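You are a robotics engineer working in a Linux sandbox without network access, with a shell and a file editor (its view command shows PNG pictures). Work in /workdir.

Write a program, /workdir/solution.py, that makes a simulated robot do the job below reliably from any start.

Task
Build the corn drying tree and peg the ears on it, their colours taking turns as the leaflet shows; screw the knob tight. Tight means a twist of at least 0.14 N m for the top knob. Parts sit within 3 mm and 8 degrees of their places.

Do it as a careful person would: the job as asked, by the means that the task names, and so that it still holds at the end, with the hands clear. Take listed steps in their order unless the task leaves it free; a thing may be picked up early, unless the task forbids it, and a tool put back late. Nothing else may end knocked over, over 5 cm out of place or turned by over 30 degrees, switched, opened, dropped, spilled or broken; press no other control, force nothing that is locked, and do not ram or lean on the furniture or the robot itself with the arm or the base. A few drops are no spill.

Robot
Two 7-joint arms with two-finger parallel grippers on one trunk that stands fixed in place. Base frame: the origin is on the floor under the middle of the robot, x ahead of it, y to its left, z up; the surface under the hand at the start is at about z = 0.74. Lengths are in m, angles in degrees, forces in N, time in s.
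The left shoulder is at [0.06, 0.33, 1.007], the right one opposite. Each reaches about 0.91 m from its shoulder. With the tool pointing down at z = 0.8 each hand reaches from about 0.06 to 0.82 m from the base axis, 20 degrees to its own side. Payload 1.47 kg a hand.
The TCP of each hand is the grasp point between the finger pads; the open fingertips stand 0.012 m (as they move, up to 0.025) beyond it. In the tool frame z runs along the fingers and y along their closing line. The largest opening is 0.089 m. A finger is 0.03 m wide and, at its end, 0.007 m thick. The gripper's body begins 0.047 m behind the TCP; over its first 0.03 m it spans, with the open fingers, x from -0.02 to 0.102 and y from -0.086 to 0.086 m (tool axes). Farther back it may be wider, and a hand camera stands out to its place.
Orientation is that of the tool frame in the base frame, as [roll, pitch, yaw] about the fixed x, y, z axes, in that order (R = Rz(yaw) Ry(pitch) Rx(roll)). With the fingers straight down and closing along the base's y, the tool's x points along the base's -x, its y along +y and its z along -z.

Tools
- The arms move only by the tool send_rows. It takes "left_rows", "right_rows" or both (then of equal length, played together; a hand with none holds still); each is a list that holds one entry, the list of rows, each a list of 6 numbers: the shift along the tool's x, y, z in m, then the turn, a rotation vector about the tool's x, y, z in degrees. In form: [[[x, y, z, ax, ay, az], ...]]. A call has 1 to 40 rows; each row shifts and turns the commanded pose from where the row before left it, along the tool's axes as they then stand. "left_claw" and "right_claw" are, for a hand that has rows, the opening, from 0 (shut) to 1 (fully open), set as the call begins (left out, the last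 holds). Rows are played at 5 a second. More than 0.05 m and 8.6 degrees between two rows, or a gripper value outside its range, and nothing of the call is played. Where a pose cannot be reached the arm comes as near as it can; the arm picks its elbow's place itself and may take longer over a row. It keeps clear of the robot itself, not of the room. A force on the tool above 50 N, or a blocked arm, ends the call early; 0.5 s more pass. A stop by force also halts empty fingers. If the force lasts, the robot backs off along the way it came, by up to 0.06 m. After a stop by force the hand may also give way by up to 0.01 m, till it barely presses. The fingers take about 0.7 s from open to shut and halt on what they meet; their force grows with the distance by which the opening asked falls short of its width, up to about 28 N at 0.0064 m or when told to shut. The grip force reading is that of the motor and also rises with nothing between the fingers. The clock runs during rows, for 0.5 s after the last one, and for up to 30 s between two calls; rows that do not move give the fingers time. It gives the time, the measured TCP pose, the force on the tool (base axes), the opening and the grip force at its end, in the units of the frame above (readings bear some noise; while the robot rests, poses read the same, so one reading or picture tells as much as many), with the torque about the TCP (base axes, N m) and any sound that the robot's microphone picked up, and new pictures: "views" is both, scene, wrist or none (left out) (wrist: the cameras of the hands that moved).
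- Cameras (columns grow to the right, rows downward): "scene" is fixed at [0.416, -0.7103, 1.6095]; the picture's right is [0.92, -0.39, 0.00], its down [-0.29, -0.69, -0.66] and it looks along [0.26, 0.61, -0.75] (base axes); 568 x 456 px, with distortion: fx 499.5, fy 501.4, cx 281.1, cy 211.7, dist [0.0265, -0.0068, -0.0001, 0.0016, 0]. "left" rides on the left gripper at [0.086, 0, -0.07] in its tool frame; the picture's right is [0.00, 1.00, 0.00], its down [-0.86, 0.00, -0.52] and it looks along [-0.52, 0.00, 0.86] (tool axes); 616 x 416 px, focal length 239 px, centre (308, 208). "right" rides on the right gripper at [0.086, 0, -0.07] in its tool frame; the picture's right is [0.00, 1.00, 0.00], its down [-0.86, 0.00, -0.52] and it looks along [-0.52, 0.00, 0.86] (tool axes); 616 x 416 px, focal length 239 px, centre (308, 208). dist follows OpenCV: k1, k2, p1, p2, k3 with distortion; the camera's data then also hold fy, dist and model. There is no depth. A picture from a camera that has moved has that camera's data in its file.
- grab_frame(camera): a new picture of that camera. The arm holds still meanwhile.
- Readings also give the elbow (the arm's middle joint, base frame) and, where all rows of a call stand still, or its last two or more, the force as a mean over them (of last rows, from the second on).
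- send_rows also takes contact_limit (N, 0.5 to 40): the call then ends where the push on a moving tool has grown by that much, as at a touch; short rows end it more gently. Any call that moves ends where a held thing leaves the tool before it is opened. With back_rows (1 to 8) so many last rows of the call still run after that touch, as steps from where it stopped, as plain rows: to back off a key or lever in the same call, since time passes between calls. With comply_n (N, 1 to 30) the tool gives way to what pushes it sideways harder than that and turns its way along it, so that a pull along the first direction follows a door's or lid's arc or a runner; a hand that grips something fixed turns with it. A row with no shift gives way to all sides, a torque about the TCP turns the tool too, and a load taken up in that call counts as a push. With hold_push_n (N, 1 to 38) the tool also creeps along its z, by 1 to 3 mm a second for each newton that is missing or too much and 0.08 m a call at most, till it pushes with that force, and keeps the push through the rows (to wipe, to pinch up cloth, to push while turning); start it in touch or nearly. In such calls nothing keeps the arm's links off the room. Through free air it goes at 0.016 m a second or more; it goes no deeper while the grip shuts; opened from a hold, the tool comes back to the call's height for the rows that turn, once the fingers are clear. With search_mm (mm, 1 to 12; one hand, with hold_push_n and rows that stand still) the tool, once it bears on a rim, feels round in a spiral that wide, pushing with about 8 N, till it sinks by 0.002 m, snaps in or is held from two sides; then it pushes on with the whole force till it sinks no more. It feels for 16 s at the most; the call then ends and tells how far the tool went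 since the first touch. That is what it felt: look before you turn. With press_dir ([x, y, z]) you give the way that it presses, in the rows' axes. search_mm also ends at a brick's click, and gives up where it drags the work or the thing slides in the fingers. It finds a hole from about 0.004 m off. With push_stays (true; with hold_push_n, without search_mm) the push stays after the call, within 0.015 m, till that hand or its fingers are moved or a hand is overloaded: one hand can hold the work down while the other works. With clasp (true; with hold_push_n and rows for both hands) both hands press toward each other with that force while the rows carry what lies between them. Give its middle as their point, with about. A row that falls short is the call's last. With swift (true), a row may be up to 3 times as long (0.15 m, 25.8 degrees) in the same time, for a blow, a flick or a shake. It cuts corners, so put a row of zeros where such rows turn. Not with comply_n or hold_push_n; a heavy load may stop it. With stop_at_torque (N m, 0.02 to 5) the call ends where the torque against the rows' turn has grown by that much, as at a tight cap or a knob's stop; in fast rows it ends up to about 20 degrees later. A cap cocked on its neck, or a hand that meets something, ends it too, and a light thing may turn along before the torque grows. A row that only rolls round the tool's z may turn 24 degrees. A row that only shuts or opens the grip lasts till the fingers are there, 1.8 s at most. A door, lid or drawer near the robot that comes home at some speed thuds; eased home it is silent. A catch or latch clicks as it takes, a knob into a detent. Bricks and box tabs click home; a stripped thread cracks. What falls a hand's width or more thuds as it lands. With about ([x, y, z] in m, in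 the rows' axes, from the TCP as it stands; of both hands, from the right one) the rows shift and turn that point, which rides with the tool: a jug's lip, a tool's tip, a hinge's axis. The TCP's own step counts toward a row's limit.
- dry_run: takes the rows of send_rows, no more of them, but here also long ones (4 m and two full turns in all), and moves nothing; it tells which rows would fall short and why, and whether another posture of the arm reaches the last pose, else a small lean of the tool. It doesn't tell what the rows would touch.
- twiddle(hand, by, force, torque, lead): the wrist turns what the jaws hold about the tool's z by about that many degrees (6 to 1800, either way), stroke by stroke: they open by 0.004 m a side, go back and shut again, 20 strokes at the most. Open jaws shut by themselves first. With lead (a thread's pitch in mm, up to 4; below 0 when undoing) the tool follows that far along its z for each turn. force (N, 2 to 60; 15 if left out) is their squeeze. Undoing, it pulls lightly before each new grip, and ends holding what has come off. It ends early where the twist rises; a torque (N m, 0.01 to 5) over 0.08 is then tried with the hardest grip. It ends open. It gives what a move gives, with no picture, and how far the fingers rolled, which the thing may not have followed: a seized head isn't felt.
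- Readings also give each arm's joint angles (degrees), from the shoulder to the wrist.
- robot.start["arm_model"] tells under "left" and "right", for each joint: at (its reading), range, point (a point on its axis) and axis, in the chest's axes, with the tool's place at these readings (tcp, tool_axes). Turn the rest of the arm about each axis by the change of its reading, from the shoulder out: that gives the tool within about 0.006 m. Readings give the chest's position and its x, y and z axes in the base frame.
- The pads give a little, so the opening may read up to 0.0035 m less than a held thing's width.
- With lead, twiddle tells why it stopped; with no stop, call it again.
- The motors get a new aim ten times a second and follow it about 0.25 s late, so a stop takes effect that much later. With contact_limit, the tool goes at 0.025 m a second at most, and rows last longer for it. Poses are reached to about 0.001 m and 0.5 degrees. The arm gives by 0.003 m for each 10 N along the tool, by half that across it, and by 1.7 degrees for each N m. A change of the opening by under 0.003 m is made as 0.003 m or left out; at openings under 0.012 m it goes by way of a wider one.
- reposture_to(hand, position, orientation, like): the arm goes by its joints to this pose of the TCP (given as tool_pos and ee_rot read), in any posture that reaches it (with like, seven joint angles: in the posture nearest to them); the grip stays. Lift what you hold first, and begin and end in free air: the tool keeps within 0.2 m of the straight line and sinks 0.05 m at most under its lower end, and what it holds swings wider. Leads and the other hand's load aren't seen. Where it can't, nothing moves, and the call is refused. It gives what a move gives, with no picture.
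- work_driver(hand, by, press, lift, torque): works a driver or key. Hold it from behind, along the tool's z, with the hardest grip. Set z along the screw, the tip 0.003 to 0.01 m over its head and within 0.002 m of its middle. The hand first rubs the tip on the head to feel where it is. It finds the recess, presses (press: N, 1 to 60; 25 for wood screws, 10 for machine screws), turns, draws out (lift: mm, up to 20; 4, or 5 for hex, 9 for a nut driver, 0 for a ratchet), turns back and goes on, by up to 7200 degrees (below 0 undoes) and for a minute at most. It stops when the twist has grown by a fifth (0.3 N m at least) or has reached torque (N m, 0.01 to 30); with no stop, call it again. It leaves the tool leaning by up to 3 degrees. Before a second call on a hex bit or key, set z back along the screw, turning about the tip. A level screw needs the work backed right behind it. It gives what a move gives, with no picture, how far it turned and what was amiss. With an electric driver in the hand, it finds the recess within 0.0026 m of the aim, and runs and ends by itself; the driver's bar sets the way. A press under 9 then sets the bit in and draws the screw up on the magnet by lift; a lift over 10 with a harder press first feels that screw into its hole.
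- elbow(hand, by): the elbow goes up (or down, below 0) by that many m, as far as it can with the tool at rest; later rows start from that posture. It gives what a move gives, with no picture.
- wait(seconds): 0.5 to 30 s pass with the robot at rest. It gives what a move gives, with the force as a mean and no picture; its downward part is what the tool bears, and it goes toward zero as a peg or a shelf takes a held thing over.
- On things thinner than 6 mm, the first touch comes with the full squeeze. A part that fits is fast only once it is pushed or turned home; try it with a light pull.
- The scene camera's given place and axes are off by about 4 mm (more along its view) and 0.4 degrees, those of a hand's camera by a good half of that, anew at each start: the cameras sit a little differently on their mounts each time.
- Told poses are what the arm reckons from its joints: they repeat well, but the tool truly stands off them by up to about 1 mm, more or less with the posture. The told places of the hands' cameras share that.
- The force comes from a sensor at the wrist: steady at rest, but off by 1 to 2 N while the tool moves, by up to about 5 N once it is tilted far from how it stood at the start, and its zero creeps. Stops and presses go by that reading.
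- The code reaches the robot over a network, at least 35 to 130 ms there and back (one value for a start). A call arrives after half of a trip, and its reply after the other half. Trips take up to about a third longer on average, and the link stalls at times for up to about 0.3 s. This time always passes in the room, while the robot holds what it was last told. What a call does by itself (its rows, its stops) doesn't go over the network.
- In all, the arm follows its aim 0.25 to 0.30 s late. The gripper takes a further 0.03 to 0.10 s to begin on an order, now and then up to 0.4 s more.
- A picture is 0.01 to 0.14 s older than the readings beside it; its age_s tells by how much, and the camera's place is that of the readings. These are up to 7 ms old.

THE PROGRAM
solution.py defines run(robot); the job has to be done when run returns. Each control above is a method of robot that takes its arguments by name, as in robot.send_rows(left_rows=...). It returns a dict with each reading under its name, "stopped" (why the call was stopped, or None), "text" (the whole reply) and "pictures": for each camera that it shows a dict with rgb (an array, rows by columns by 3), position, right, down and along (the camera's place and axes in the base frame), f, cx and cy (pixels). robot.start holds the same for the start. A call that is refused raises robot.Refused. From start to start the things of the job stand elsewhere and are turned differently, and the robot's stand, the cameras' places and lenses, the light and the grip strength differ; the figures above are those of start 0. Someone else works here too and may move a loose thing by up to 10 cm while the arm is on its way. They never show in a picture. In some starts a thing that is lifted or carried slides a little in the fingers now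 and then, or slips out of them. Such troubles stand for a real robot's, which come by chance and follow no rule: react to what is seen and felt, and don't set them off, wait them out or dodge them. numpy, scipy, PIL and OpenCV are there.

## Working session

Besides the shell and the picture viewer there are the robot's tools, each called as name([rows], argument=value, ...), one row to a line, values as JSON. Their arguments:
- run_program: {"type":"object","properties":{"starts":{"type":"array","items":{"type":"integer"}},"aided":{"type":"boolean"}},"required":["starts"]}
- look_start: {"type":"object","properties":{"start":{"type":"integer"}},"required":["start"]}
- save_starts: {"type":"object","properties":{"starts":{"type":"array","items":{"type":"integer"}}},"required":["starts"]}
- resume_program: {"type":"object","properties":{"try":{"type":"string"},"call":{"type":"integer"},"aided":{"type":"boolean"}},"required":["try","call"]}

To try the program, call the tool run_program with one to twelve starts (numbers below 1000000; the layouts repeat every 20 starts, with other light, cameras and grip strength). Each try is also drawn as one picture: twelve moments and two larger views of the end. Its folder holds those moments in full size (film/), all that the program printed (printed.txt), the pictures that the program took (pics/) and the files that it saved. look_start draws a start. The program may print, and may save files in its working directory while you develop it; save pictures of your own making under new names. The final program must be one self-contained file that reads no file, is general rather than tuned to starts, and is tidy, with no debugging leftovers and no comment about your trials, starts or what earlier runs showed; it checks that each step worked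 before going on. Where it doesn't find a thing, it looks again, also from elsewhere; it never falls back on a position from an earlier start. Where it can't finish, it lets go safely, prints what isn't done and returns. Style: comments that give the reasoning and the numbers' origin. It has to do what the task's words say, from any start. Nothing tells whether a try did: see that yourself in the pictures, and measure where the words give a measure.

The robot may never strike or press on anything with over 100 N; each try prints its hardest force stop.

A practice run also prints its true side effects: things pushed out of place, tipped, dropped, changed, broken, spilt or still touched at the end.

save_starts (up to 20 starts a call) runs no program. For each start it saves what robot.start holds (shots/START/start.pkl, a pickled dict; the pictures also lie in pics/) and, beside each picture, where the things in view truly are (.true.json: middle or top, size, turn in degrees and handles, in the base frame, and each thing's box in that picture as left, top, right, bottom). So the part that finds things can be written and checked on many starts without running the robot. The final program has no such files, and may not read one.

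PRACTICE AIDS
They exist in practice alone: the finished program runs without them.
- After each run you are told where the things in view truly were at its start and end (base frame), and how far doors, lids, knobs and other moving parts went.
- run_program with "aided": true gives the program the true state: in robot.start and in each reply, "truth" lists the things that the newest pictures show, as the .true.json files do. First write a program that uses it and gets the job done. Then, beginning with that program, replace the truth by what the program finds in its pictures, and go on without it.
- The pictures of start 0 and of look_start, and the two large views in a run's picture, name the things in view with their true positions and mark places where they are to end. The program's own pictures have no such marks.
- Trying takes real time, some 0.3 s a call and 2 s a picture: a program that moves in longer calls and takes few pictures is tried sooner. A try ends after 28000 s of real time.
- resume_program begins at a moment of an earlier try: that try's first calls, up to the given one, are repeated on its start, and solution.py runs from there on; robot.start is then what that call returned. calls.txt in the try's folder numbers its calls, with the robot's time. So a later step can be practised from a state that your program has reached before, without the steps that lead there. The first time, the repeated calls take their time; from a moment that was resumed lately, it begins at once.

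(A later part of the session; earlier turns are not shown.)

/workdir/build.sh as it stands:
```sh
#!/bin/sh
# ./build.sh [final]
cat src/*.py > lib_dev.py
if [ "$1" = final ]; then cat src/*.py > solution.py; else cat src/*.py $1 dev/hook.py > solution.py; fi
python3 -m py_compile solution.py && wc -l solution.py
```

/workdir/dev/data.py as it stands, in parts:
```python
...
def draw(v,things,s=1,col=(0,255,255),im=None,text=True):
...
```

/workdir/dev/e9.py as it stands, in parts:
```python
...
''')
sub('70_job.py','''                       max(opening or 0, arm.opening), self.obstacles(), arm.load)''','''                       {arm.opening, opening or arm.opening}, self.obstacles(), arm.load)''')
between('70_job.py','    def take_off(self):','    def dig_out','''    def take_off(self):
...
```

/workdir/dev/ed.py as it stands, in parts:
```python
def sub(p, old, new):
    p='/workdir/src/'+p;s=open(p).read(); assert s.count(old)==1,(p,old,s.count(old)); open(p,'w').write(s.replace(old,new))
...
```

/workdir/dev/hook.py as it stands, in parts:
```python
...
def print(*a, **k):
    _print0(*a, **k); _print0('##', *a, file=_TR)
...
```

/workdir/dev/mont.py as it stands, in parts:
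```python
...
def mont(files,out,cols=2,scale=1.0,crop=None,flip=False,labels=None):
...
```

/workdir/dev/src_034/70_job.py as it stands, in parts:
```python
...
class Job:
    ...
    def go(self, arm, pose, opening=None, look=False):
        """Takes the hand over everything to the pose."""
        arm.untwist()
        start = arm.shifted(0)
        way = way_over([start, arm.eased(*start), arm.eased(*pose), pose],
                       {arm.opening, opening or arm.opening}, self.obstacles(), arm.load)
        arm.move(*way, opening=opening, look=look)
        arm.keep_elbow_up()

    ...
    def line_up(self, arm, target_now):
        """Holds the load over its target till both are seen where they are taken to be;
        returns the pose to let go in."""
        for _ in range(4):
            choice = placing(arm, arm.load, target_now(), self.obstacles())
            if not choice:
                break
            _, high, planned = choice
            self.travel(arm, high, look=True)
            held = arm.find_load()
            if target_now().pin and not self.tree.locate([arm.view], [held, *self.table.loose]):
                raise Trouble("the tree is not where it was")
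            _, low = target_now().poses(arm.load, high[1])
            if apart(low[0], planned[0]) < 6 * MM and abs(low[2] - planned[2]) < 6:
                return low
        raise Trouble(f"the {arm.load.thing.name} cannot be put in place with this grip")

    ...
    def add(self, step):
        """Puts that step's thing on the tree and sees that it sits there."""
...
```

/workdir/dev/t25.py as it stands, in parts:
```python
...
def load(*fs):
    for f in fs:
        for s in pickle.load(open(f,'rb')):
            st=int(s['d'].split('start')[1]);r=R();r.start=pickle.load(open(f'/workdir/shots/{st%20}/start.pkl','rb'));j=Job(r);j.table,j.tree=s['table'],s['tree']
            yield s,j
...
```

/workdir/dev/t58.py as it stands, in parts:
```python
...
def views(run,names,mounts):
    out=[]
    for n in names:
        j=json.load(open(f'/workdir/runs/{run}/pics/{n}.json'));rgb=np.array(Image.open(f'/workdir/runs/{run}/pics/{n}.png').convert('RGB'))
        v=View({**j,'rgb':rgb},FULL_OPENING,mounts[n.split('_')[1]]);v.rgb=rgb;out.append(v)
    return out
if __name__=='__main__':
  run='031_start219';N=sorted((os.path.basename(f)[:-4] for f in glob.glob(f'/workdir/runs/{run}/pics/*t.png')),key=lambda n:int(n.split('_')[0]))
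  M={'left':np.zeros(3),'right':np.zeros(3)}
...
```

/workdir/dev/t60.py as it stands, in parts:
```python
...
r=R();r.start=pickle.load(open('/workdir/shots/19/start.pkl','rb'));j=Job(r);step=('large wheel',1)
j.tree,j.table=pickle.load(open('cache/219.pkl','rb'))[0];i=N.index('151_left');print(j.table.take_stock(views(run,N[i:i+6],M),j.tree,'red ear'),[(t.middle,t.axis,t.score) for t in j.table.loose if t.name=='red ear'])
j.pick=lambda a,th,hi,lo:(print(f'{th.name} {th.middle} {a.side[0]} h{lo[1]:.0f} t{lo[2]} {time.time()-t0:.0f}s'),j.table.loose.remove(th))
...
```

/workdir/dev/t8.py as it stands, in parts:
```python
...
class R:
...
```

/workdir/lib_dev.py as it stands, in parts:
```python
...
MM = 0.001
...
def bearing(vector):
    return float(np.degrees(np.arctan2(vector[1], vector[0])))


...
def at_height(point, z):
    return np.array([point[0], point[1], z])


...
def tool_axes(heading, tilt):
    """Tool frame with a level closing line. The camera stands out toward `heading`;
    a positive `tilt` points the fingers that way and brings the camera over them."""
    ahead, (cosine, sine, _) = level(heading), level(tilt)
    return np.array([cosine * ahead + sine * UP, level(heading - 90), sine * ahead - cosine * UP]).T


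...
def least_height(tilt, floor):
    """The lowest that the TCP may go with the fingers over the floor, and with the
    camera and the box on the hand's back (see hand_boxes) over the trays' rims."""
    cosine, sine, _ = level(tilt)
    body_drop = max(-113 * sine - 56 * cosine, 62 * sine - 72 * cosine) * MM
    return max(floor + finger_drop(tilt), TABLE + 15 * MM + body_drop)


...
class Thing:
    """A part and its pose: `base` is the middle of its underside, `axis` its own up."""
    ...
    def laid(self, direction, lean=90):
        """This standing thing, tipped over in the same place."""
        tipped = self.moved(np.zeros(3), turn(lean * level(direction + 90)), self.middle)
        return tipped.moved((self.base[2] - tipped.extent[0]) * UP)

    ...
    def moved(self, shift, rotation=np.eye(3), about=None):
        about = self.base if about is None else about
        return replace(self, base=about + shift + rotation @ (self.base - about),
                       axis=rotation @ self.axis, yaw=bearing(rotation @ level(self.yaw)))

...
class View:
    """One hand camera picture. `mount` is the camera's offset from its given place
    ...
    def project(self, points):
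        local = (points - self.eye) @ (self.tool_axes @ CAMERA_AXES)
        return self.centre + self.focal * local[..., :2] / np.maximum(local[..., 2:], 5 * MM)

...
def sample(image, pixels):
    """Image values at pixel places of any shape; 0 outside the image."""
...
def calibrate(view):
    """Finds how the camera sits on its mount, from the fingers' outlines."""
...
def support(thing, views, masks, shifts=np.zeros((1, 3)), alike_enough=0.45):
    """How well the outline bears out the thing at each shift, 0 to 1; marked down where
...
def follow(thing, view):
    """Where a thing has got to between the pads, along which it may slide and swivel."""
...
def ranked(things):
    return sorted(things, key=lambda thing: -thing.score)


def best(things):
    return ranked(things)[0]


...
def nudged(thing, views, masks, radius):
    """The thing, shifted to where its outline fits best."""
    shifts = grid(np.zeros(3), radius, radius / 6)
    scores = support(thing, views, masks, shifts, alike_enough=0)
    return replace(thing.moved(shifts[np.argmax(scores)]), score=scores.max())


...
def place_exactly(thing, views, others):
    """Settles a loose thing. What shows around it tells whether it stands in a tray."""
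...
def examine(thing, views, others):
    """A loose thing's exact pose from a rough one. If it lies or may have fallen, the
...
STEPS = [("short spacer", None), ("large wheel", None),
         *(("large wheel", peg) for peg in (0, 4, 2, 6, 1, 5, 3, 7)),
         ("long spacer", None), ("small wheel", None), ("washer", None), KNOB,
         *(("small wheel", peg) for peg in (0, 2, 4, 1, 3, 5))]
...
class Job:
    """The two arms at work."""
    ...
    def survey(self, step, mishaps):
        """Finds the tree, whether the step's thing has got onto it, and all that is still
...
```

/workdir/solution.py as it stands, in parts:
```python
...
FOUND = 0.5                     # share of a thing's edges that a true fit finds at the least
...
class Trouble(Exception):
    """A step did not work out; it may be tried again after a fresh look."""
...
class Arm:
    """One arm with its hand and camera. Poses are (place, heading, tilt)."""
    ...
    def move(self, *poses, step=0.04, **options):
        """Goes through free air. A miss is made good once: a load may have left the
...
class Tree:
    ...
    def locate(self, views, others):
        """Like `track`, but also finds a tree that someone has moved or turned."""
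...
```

View /workdir/v/a.png

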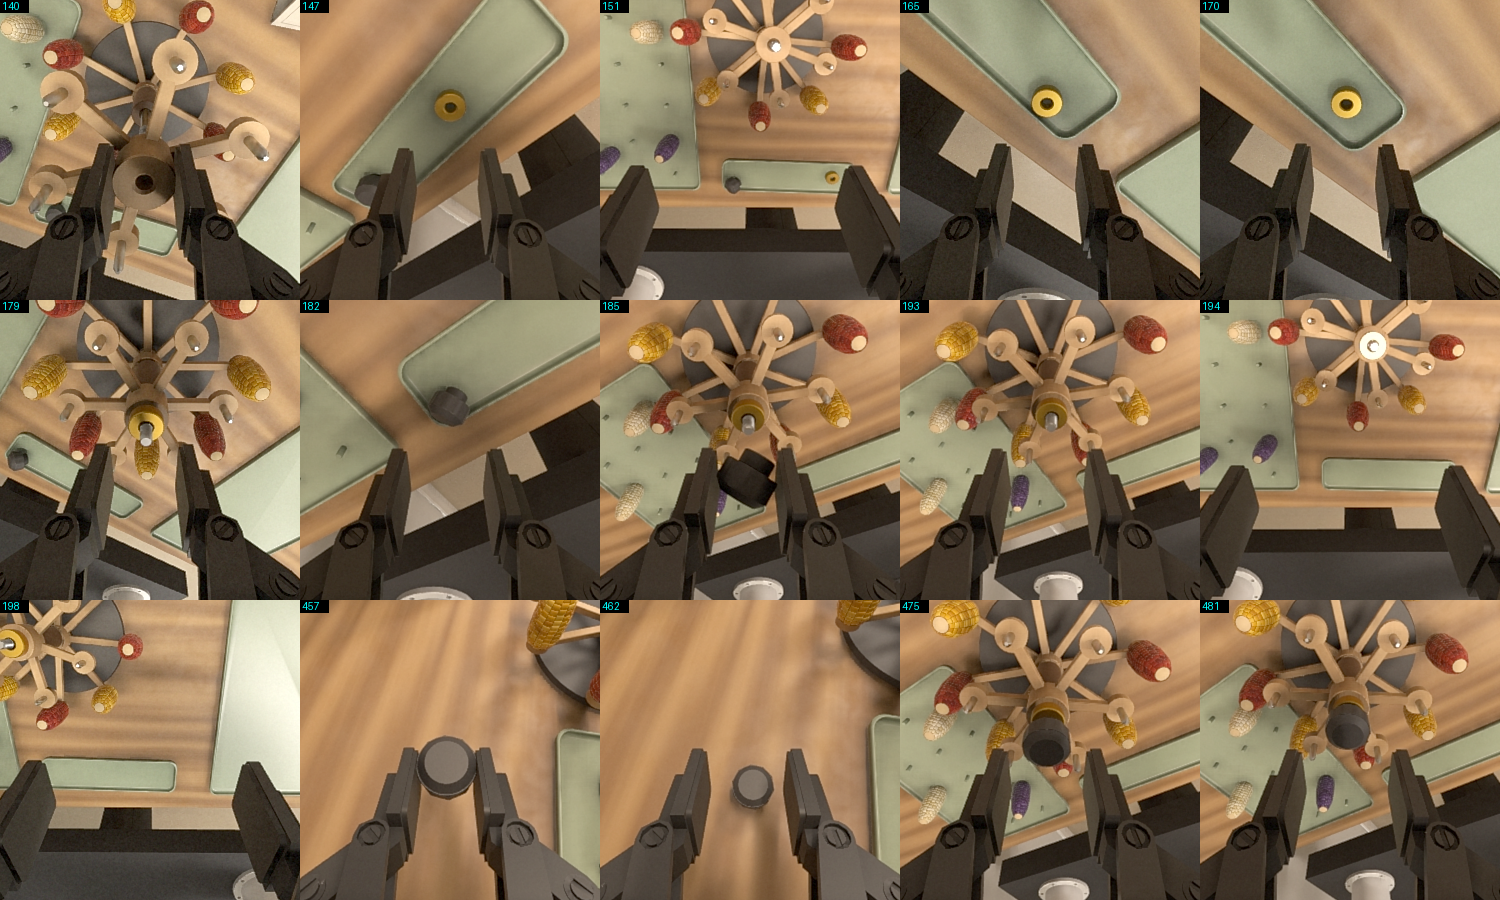

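```bash
cd /workdir/dev; cat > t66.py <<'E'
from t58 import *
run='035_start266';N=sorted((os.path.basename(f)[:-4] for f in glob.glob(f'/workdir/runs/{run}/pics/*t.png')),key=lambda n:int(n.split('_')[0]))
M={'left':np.zeros(3),'right':np.zeros(3)}
for v in views(run,N[:2],M):calibrate(v)
r=R();r.start=pickle.load(open('/workdir/shots/6/start.pkl','rb'));j=Job(r);V=views(run,N[2:8],M);j.look_around=lambda h:V;j.survey(STEPS[0],0)
K=[t for t in j.table.loose if t.kind=='knob'][0];print([(t.name,t.base,round(t.score,2)) for t in j.table.loose if t.kind!='ear'])
ims=[];lab=[]
for n in N:
    if int(n[:3])>183:break
    v=views(run,[n],M)[0];p=v.project(K.middle);d=np.linalg.norm(v.eye-K.middle)
    if sample(v.clear,p[None])[0]>0 and d<.42:
        r=int(0.05*239/d);x,y=p.astype(int)+200;im=np.pad(v.rgb,((200,200),(200,200),(0,0)))[y-r:y+r,x-r:x+r]
        ims.append(cv2.resize((255*(im/255)**.7).astype(np.uint8),(200,200),interpolation=cv2.INTER_CUBIC));lab.append(n[:5])
print(len(ims));k=list(range(0,len(ims)-7,max(1,len(ims)//10)))+list(range(len(ims)-7,len(ims)))
mont([ims[i] for i in k],'/workdir/v/a.png',7,1,labels=[lab[i] for i in k])
i=N.index('151_left');V=views(run,N[i:i+6],M)
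for vs in (V,[View({**json.load(open(f'/workdir/runs/{run}/pics/182_left.json')),'rgb':views(run,['182_left'],M)[0].rgb},.039,M['left'])]):
  for up in(False,True):
    f=examine(replace(K,upset=up),vs,[]);print(up,f.base,f.lean,f.score)
E
python3 t66.py; cd ..; for k in knob washer "short spacer" "long spacer" "[a-z]* ear"; do echo -n "$k: "; grep -h -B1 "reach_down" runs/010*/trace.txt runs/015*/trace.txt runs/008*/trace.txt | grep -o "fit [a-z_]* $k .* n1" | grep -v "find_knob\|genexpr" | grep -o " s[01]\.[0-9]*" | sort | awk '{a[NR]=$1} END{print NR,a[1],a[2],a[3],a[int(NR/10)+1],a[int(NR/2)]}'; done
```

```text
[('short spacer', array([0.361, 0.04 , 0.744]), np.float64(0.99)), ('large wheel', array([ 0.437, -0.309,  0.744]), np.float64(0.96)), ('long spacer', array([ 0.369, -0.073,  0.744]), np.float64(0.98)), ('small wheel', array([ 0.619, -0.31 ,  0.744]), np.float64(0.94)), ('washer', array([ 0.364, -0.017,  0.744]), np.float64(0.97)), ('knob', array([0.356, 0.096, 0.744]), np.float64(0.82))]
17
False [0.348 0.1   0.744] 0.0 0.6990291262135923
True [0.348 0.1   0.744] 0.0 0.6990291262135923
False [0.35  0.098 0.744] 0.0 0.6555555555555556
True [0.35  0.098 0.744] 0.0 0.6555555555555556
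knob: 24 s0.83 s0.85 s0.86 s0.86 s0.95
washer: 26 s0.64 s0.66 s0.66 s0.66 s0.81
short spacer: 24 s0.87 s0.90 s0.91 s0.91 s0.94
long spacer: 24 s0.82 s0.86 s0.88 s0.88 s0.94
[a-z]* ear: 336 s0.62 s0.65 s0.67 s0.80 s0.91
```

View /workdir/v/a.png

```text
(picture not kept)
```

```bash
cd /workdir/dev; cat > t67.py <<'E'
from t58 import *
run='035_start266';N=sorted((os.path.basename(f)[:-4] for f in glob.glob(f'/workdir/runs/{run}/pics/*t.png')),key=lambda n:int(n.split('_')[0]))
M={'left':np.zeros(3),'right':np.zeros(3)}
for v in views(run,N[:2],M):calibrate(v)
def one(n,o):
    rgb=views(run,[n],M)[0].rgb;v=View({**json.load(open(f'/workdir/runs/{run}/pics/{n}.json')),'rgb':rgb},o,M['left']);v.rgb=(255*(rgb/255)**.6).astype(np.uint8);return v
K=Thing('knob',np.array([.348,.1,.744]));v=one('182_left',.039);ims=[]
def crop(v,f):
    im=draw(v,[f],4,text=False);c=(v.project(f.middle)*4).astype(int);return im[c[1]-160:c[1]+160,c[0]-160:c[0]+160]
f=examine(K,[v],[]);print(f.score,support(f,[v],[v.clear],alike_enough=0));ims.append(crop(v,f))
for lean in(15,25,35,45):
    G=ranked([nudged(K.laid(d,lean),[v],[v.clear],9*MM) for d in range(0,360,30)])[:3]
    F=[place_exactly(g,[v],[]) for g in G];print(lean,[(round(g.score,2),round(f.lean),round(bearing(f.axis)),round(f.score,2),support(f,[v],[v.clear],alike_enough=0)[0].round(2)) for g,f in zip(G,F)])
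    if lean in(25,35):ims.append(crop(v,best(F)))
v=one('185_left',.03);z=v.tool_axes[:,2];tilt=np.degrees(np.arccos(-z[2]));print(tilt)
place=at_height(K.middle-8*MM*z,least_height(tilt,.744+7.5*MM));h=K.moved(v.tool_place-place);f=follow(h,v);print(f.score,f.lean,f.base-h.base);ims.append(crop(v,f))
mont(ims,'/workdir/v/a.png',4,1)
E
python3 t67.py | sed 's/np.float64//g'; cd ..; python3 - <<'E'
import re,glob,collections
import numpy as np
S=collections.defaultdict(list)
for f in glob.glob('/workdir/runs/0[123]*_*/trace.txt'):
    cur=[]
    for i,l in enumerate(open(f)):
        m=re.match(r'\s+fit exactly ([a-z ]+) \[.* s([\d.]+) n1',l)
        if m: cur.append((float(m[2]),m[1]))
        elif cur:
            if 'fit track' in l: s,n=max(cur);S[n.split()[-1] if 'ear' in n else n].append((s,f.split('/')[3][:3]+'_'+f.split('/')[3][9:]))
            cur=[]
for k,v in S.items(): v.sort();print(k,len(v),v[:7],v[len(v)//10][0],v[len(v)//2][0])
E
```

```text
0.6333333333333333 [0.559]
15 [((0.59), 19, -124, (0.53), (0.56)), ((0.58), 16, -104, (0.58), (0.58)), ((0.57), 13, 155, (0.66), (0.57))]
25 [((0.58), 34, -2, (0.57), (0.6)), ((0.57), 26, -123, (0.59), (0.57)), ((0.57), 22, -103, (0.56), (0.58))]
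35 [((0.59), 40, 3, (0.61), (0.6)), ((0.57), 36, -96, (0.52), (0.58)), ((0.56), 30, -125, (0.63), (0.57))]
45 [((0.59), 43, 5, (0.62), (0.59)), ((0.58), 50, 23, (0.6), (0.6)), ((0.58), 47, -28, (0.53), (0.58))]
0.5870246427313841
0.3815789473684211 16.022418821296082 [-0.012  0.008 -0.011]
short spacer 108 [(0.82, '015_125'), (0.82, '017_157'), (0.83, '010_49'), (0.85, '026_170'), (0.86, '010_35'), (0.87, '011_61'), (0.87, '011_65')] 0.89 0.94
large wheel 124 [(0.82, '027_183'), (0.82, '034_223'), (0.83, '012_86'), (0.83, '016_143'), (0.83, '027_183'), (0.84, '010_38'), (0.84, '026_171')] 0.86 0.9
long spacer 122 [(0.61, '027_183'), (0.77, '026_169'), (0.8, '013_106'), (0.8, '015_129'), (0.8, '026_169'), (0.8, '027_170'), (0.8, '032_229')] 0.84 0.91
small wheel 116 [(0.75, '010_33'), (0.77, '034_234'), (0.78, '011_65'), (0.78, '013_102'), (0.78, '015_127'), (0.78, '027_170'), (0.79, '012_82')] 0.8 0.83
washer 98 [(0.7, '012_83'), (0.7, '012_83'), (0.72, '012_83'), (0.75, '016_139'), (0.78, '013_115'), (0.8, '010_42'), (0.8, '032_229')] 0.81 0.88
knob 74 [(0.67, '016_138'), (0.71, '016_139'), (0.75, '010_33'), (0.75, '016_138'), (0.76, '016_132'), (0.78, '016_138'), (0.78, '034_245')] 0.79 0.93
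ear 1131 [(0.63, '034_252'), (0.64, '010_51'), (0.65, '034_252'), (0.67, '010_32'), (0.67, '014_115'), (0.67, '015_130'), (0.67, '026_164')] 0.74 0.8
```

View /workdir/v/a.png

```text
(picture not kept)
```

```bash
cd /workdir/dev; python3 - <<'E'
from ed import *
sub('70_job.py','''        arm.move(*way, opening=opening, look=look)
''','''        if opening and opening > arm.opening + 10 * MM:
            arm.move(way[0])        # up first: spread down there, the fingers would shove things
        arm.move(*way, opening=opening, look=look)
''')
sub('70_job.py','''            if target_now().pin and not self.tree.locate(''','''            if target_now().pin and held.score <= FOUND:
                raise Trouble(f"the {held.name} sits askew in the fingers")
            if target_now().pin and not self.tree.locate(''')
E
cat > fault1.py <<'E'


# ---- dev: one failed grip and one askew load ----
_grip0 = Arm.grip; _find0 = Arm.find_load; _once = set()
def _grip1(s, thing):
    if 'g' not in _once:
        _once.add('g'); raise Trouble('dev grip')
    _grip0(s, thing)
def _find1(s):
    h = _find0(s)
    if 'f' not in _once:
        _once.add('f'); return replace(h, score=0.3)
    return h
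Arm.grip, Arm.find_load = _grip1, _find1
_insist0 = Job.insist
Job.insist = lambda s, step: step in STEPS[:2] and _insist0(s, step)
E
cd ..; awk 'length>100' src/*.py; ./build.sh dev/fault1.py
```

```text
1946 solution.py
```

run_program(starts=[246], aided=true)

```text
start 246: the program ran to its end; ended at 195 s after 57 calls; force stops 0; side effects: none; picture: runs/036_start246/film.png
truly, at the start (base frame, m): drying tree foot middle [0.599, 0.049, 0.827], turned -94.0 degrees; short spacer middle [0.36, 0.039, 0.754], turned -86.0 degrees; large peg wheel middle [0.438, -0.31, 0.758], turned -90.0 degrees; yellow corn ear middle [0.497, 0.251, 0.776], turned -160.0 degrees; red corn ear middle [0.37, 0.252, 0.776], turned -80.0 degrees; yellow corn ear middle [0.667, 0.395, 0.772], turned 128.0 degrees; red corn ear middle [0.473, 0.426, 0.772], turned -73.0 degrees; yellow corn ear middle [0.365, 0.204, 0.776], turned -90.0 degrees; red corn ear middle [0.679, 0.255, 0.772], turned -154.0 degrees; yellow corn ear middle [0.56, 0.336, 0.776], turned -90.0 degrees; red corn ear middle [0.495, 0.204, 0.776], turned -90.0 degrees; long spacer middle [0.369, -0.074, 0.774], turned -86.0 degrees; small peg wheel middle [0.62, -0.31, 0.758], turned -90.0 degrees; purple corn ear middle [0.592, 0.413, 0.772], turned -35.0 degrees; cream corn ear middle [0.495, 0.336, 0.776], turned -90.0 degrees; purple corn ear middle [0.406, 0.31, 0.776], turned -106.0 degrees
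truly, at the end (base frame, m): drying tree foot middle [0.599, 0.049, 0.827], turned -94.0 degrees; short spacer middle [0.599, 0.049, 0.767], turned -120.0 degrees; large peg wheel middle [0.598, 0.049, 0.791], turned -49.0 degrees; yellow corn ear middle [0.497, 0.251, 0.776], turned -160.0 degrees; red corn ear middle [0.37, 0.252, 0.776], turned -80.0 degrees; yellow corn ear middle [0.667, 0.395, 0.772], turned 128.0 degrees; red corn ear middle [0.473, 0.426, 0.772], turned -73.0 degrees; yellow corn ear middle [0.365, 0.204, 0.776], turned -90.0 degrees; red corn ear middle [0.679, 0.255, 0.772], turned -154.0 degrees; yellow corn ear middle [0.56, 0.336, 0.776], turned -90.0 degrees; red corn ear middle [0.495, 0.204, 0.776], turned -90.0 degrees; long spacer middle [0.368, -0.074, 0.774], turned -85.0 degrees; small peg wheel middle [0.62, -0.31, 0.758], turned -90.0 degrees; purple corn ear middle [0.592, 0.413, 0.772], turned -35.0 degrees; cream corn ear middle [0.495, 0.336, 0.776], turned -90.0 degrees; purple corn ear middle [0.406, 0.31, 0.776], turned -106.0 degrees
Mishap: dev grip
Mishap: the short spacer sits askew in the fingers
Not done: the tree lacks 4 x yellow ear, 4 x red ear, 1 x long spacer, 1 x small wheel, 1 x washer, 1 x knob, 3 x purple ear, 3 x cream ear
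Not done: the knob is not tight.
real 233 cpu 33 pics 31
```

```bash
cd /workdir; grep -v "  fit " runs/036_start246/trace.txt | grep -B1 -A3 "Mishap" | cut -c1-110; ./build.sh final; md5sum solution.py; cp -r src dev/src_037
```

```text
47.2 l take/pick/reach_down/feel [359.1  40.4 771.8] h-45 t-0 w35.9 F[ 0.4  0.4 -0.1] Tz0.0 q[7, 14, 35, 140, 
## Mishap: dev grip
48.5 l look_around/travel/go/move [359.4  40.1 845.2] h-45 t-0 w35.9 F[-0.2  0.3 -0.3] Tz0.0 q[3, 1, 41, 138, 
51.8 l look_around/travel/go/move [ 540.1   70.5 1029.6] h0 t10 w88.8 F[-0.4  0.5 -0.5] Tz0.0 q[-1, 8, 33, 101
54.7 l look_around/travel/go/move [ 660.8  300.  1029.8] h-0 t20 w88.8 F[-0.5  0.5 -0.6] Tz-0.01 q[-16, 10, 20
--
93.0 l travel/go/keep_elbow_up/command [599.2  49.8 970.4] h-30 t0 w25.5 F[ 0.   0.4 -0.2] Tz0.0 q[5, 30, 31, 
## Mishap: the short spacer sits askew in the fingers
96.3 l line_up/travel/go/move [450.  -60.2 844.9] h-40 t1 w25.5 F[-0.1  0.2 -0.3] Tz0.0 q[14, 27, 35, 107, -20
99.8 l set_down/put/lower/feel [450.9 -60.6 778. ] h-40 t1 w25.5 F[ 0.   0.3 -0.1] Tz0.0 q[17, 34, 30, 109, -2
101.7 l set_down/put/lower/feel [451.5 -60.7 769.2] h-40 t1 w25.5 F[-0.3  0.2  0.3] Tz0.01 q[18, 35, 30, 108, 
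1893 solution.py
40b4e302097a70ec7b7b49a44ec3129e  solution.py
```

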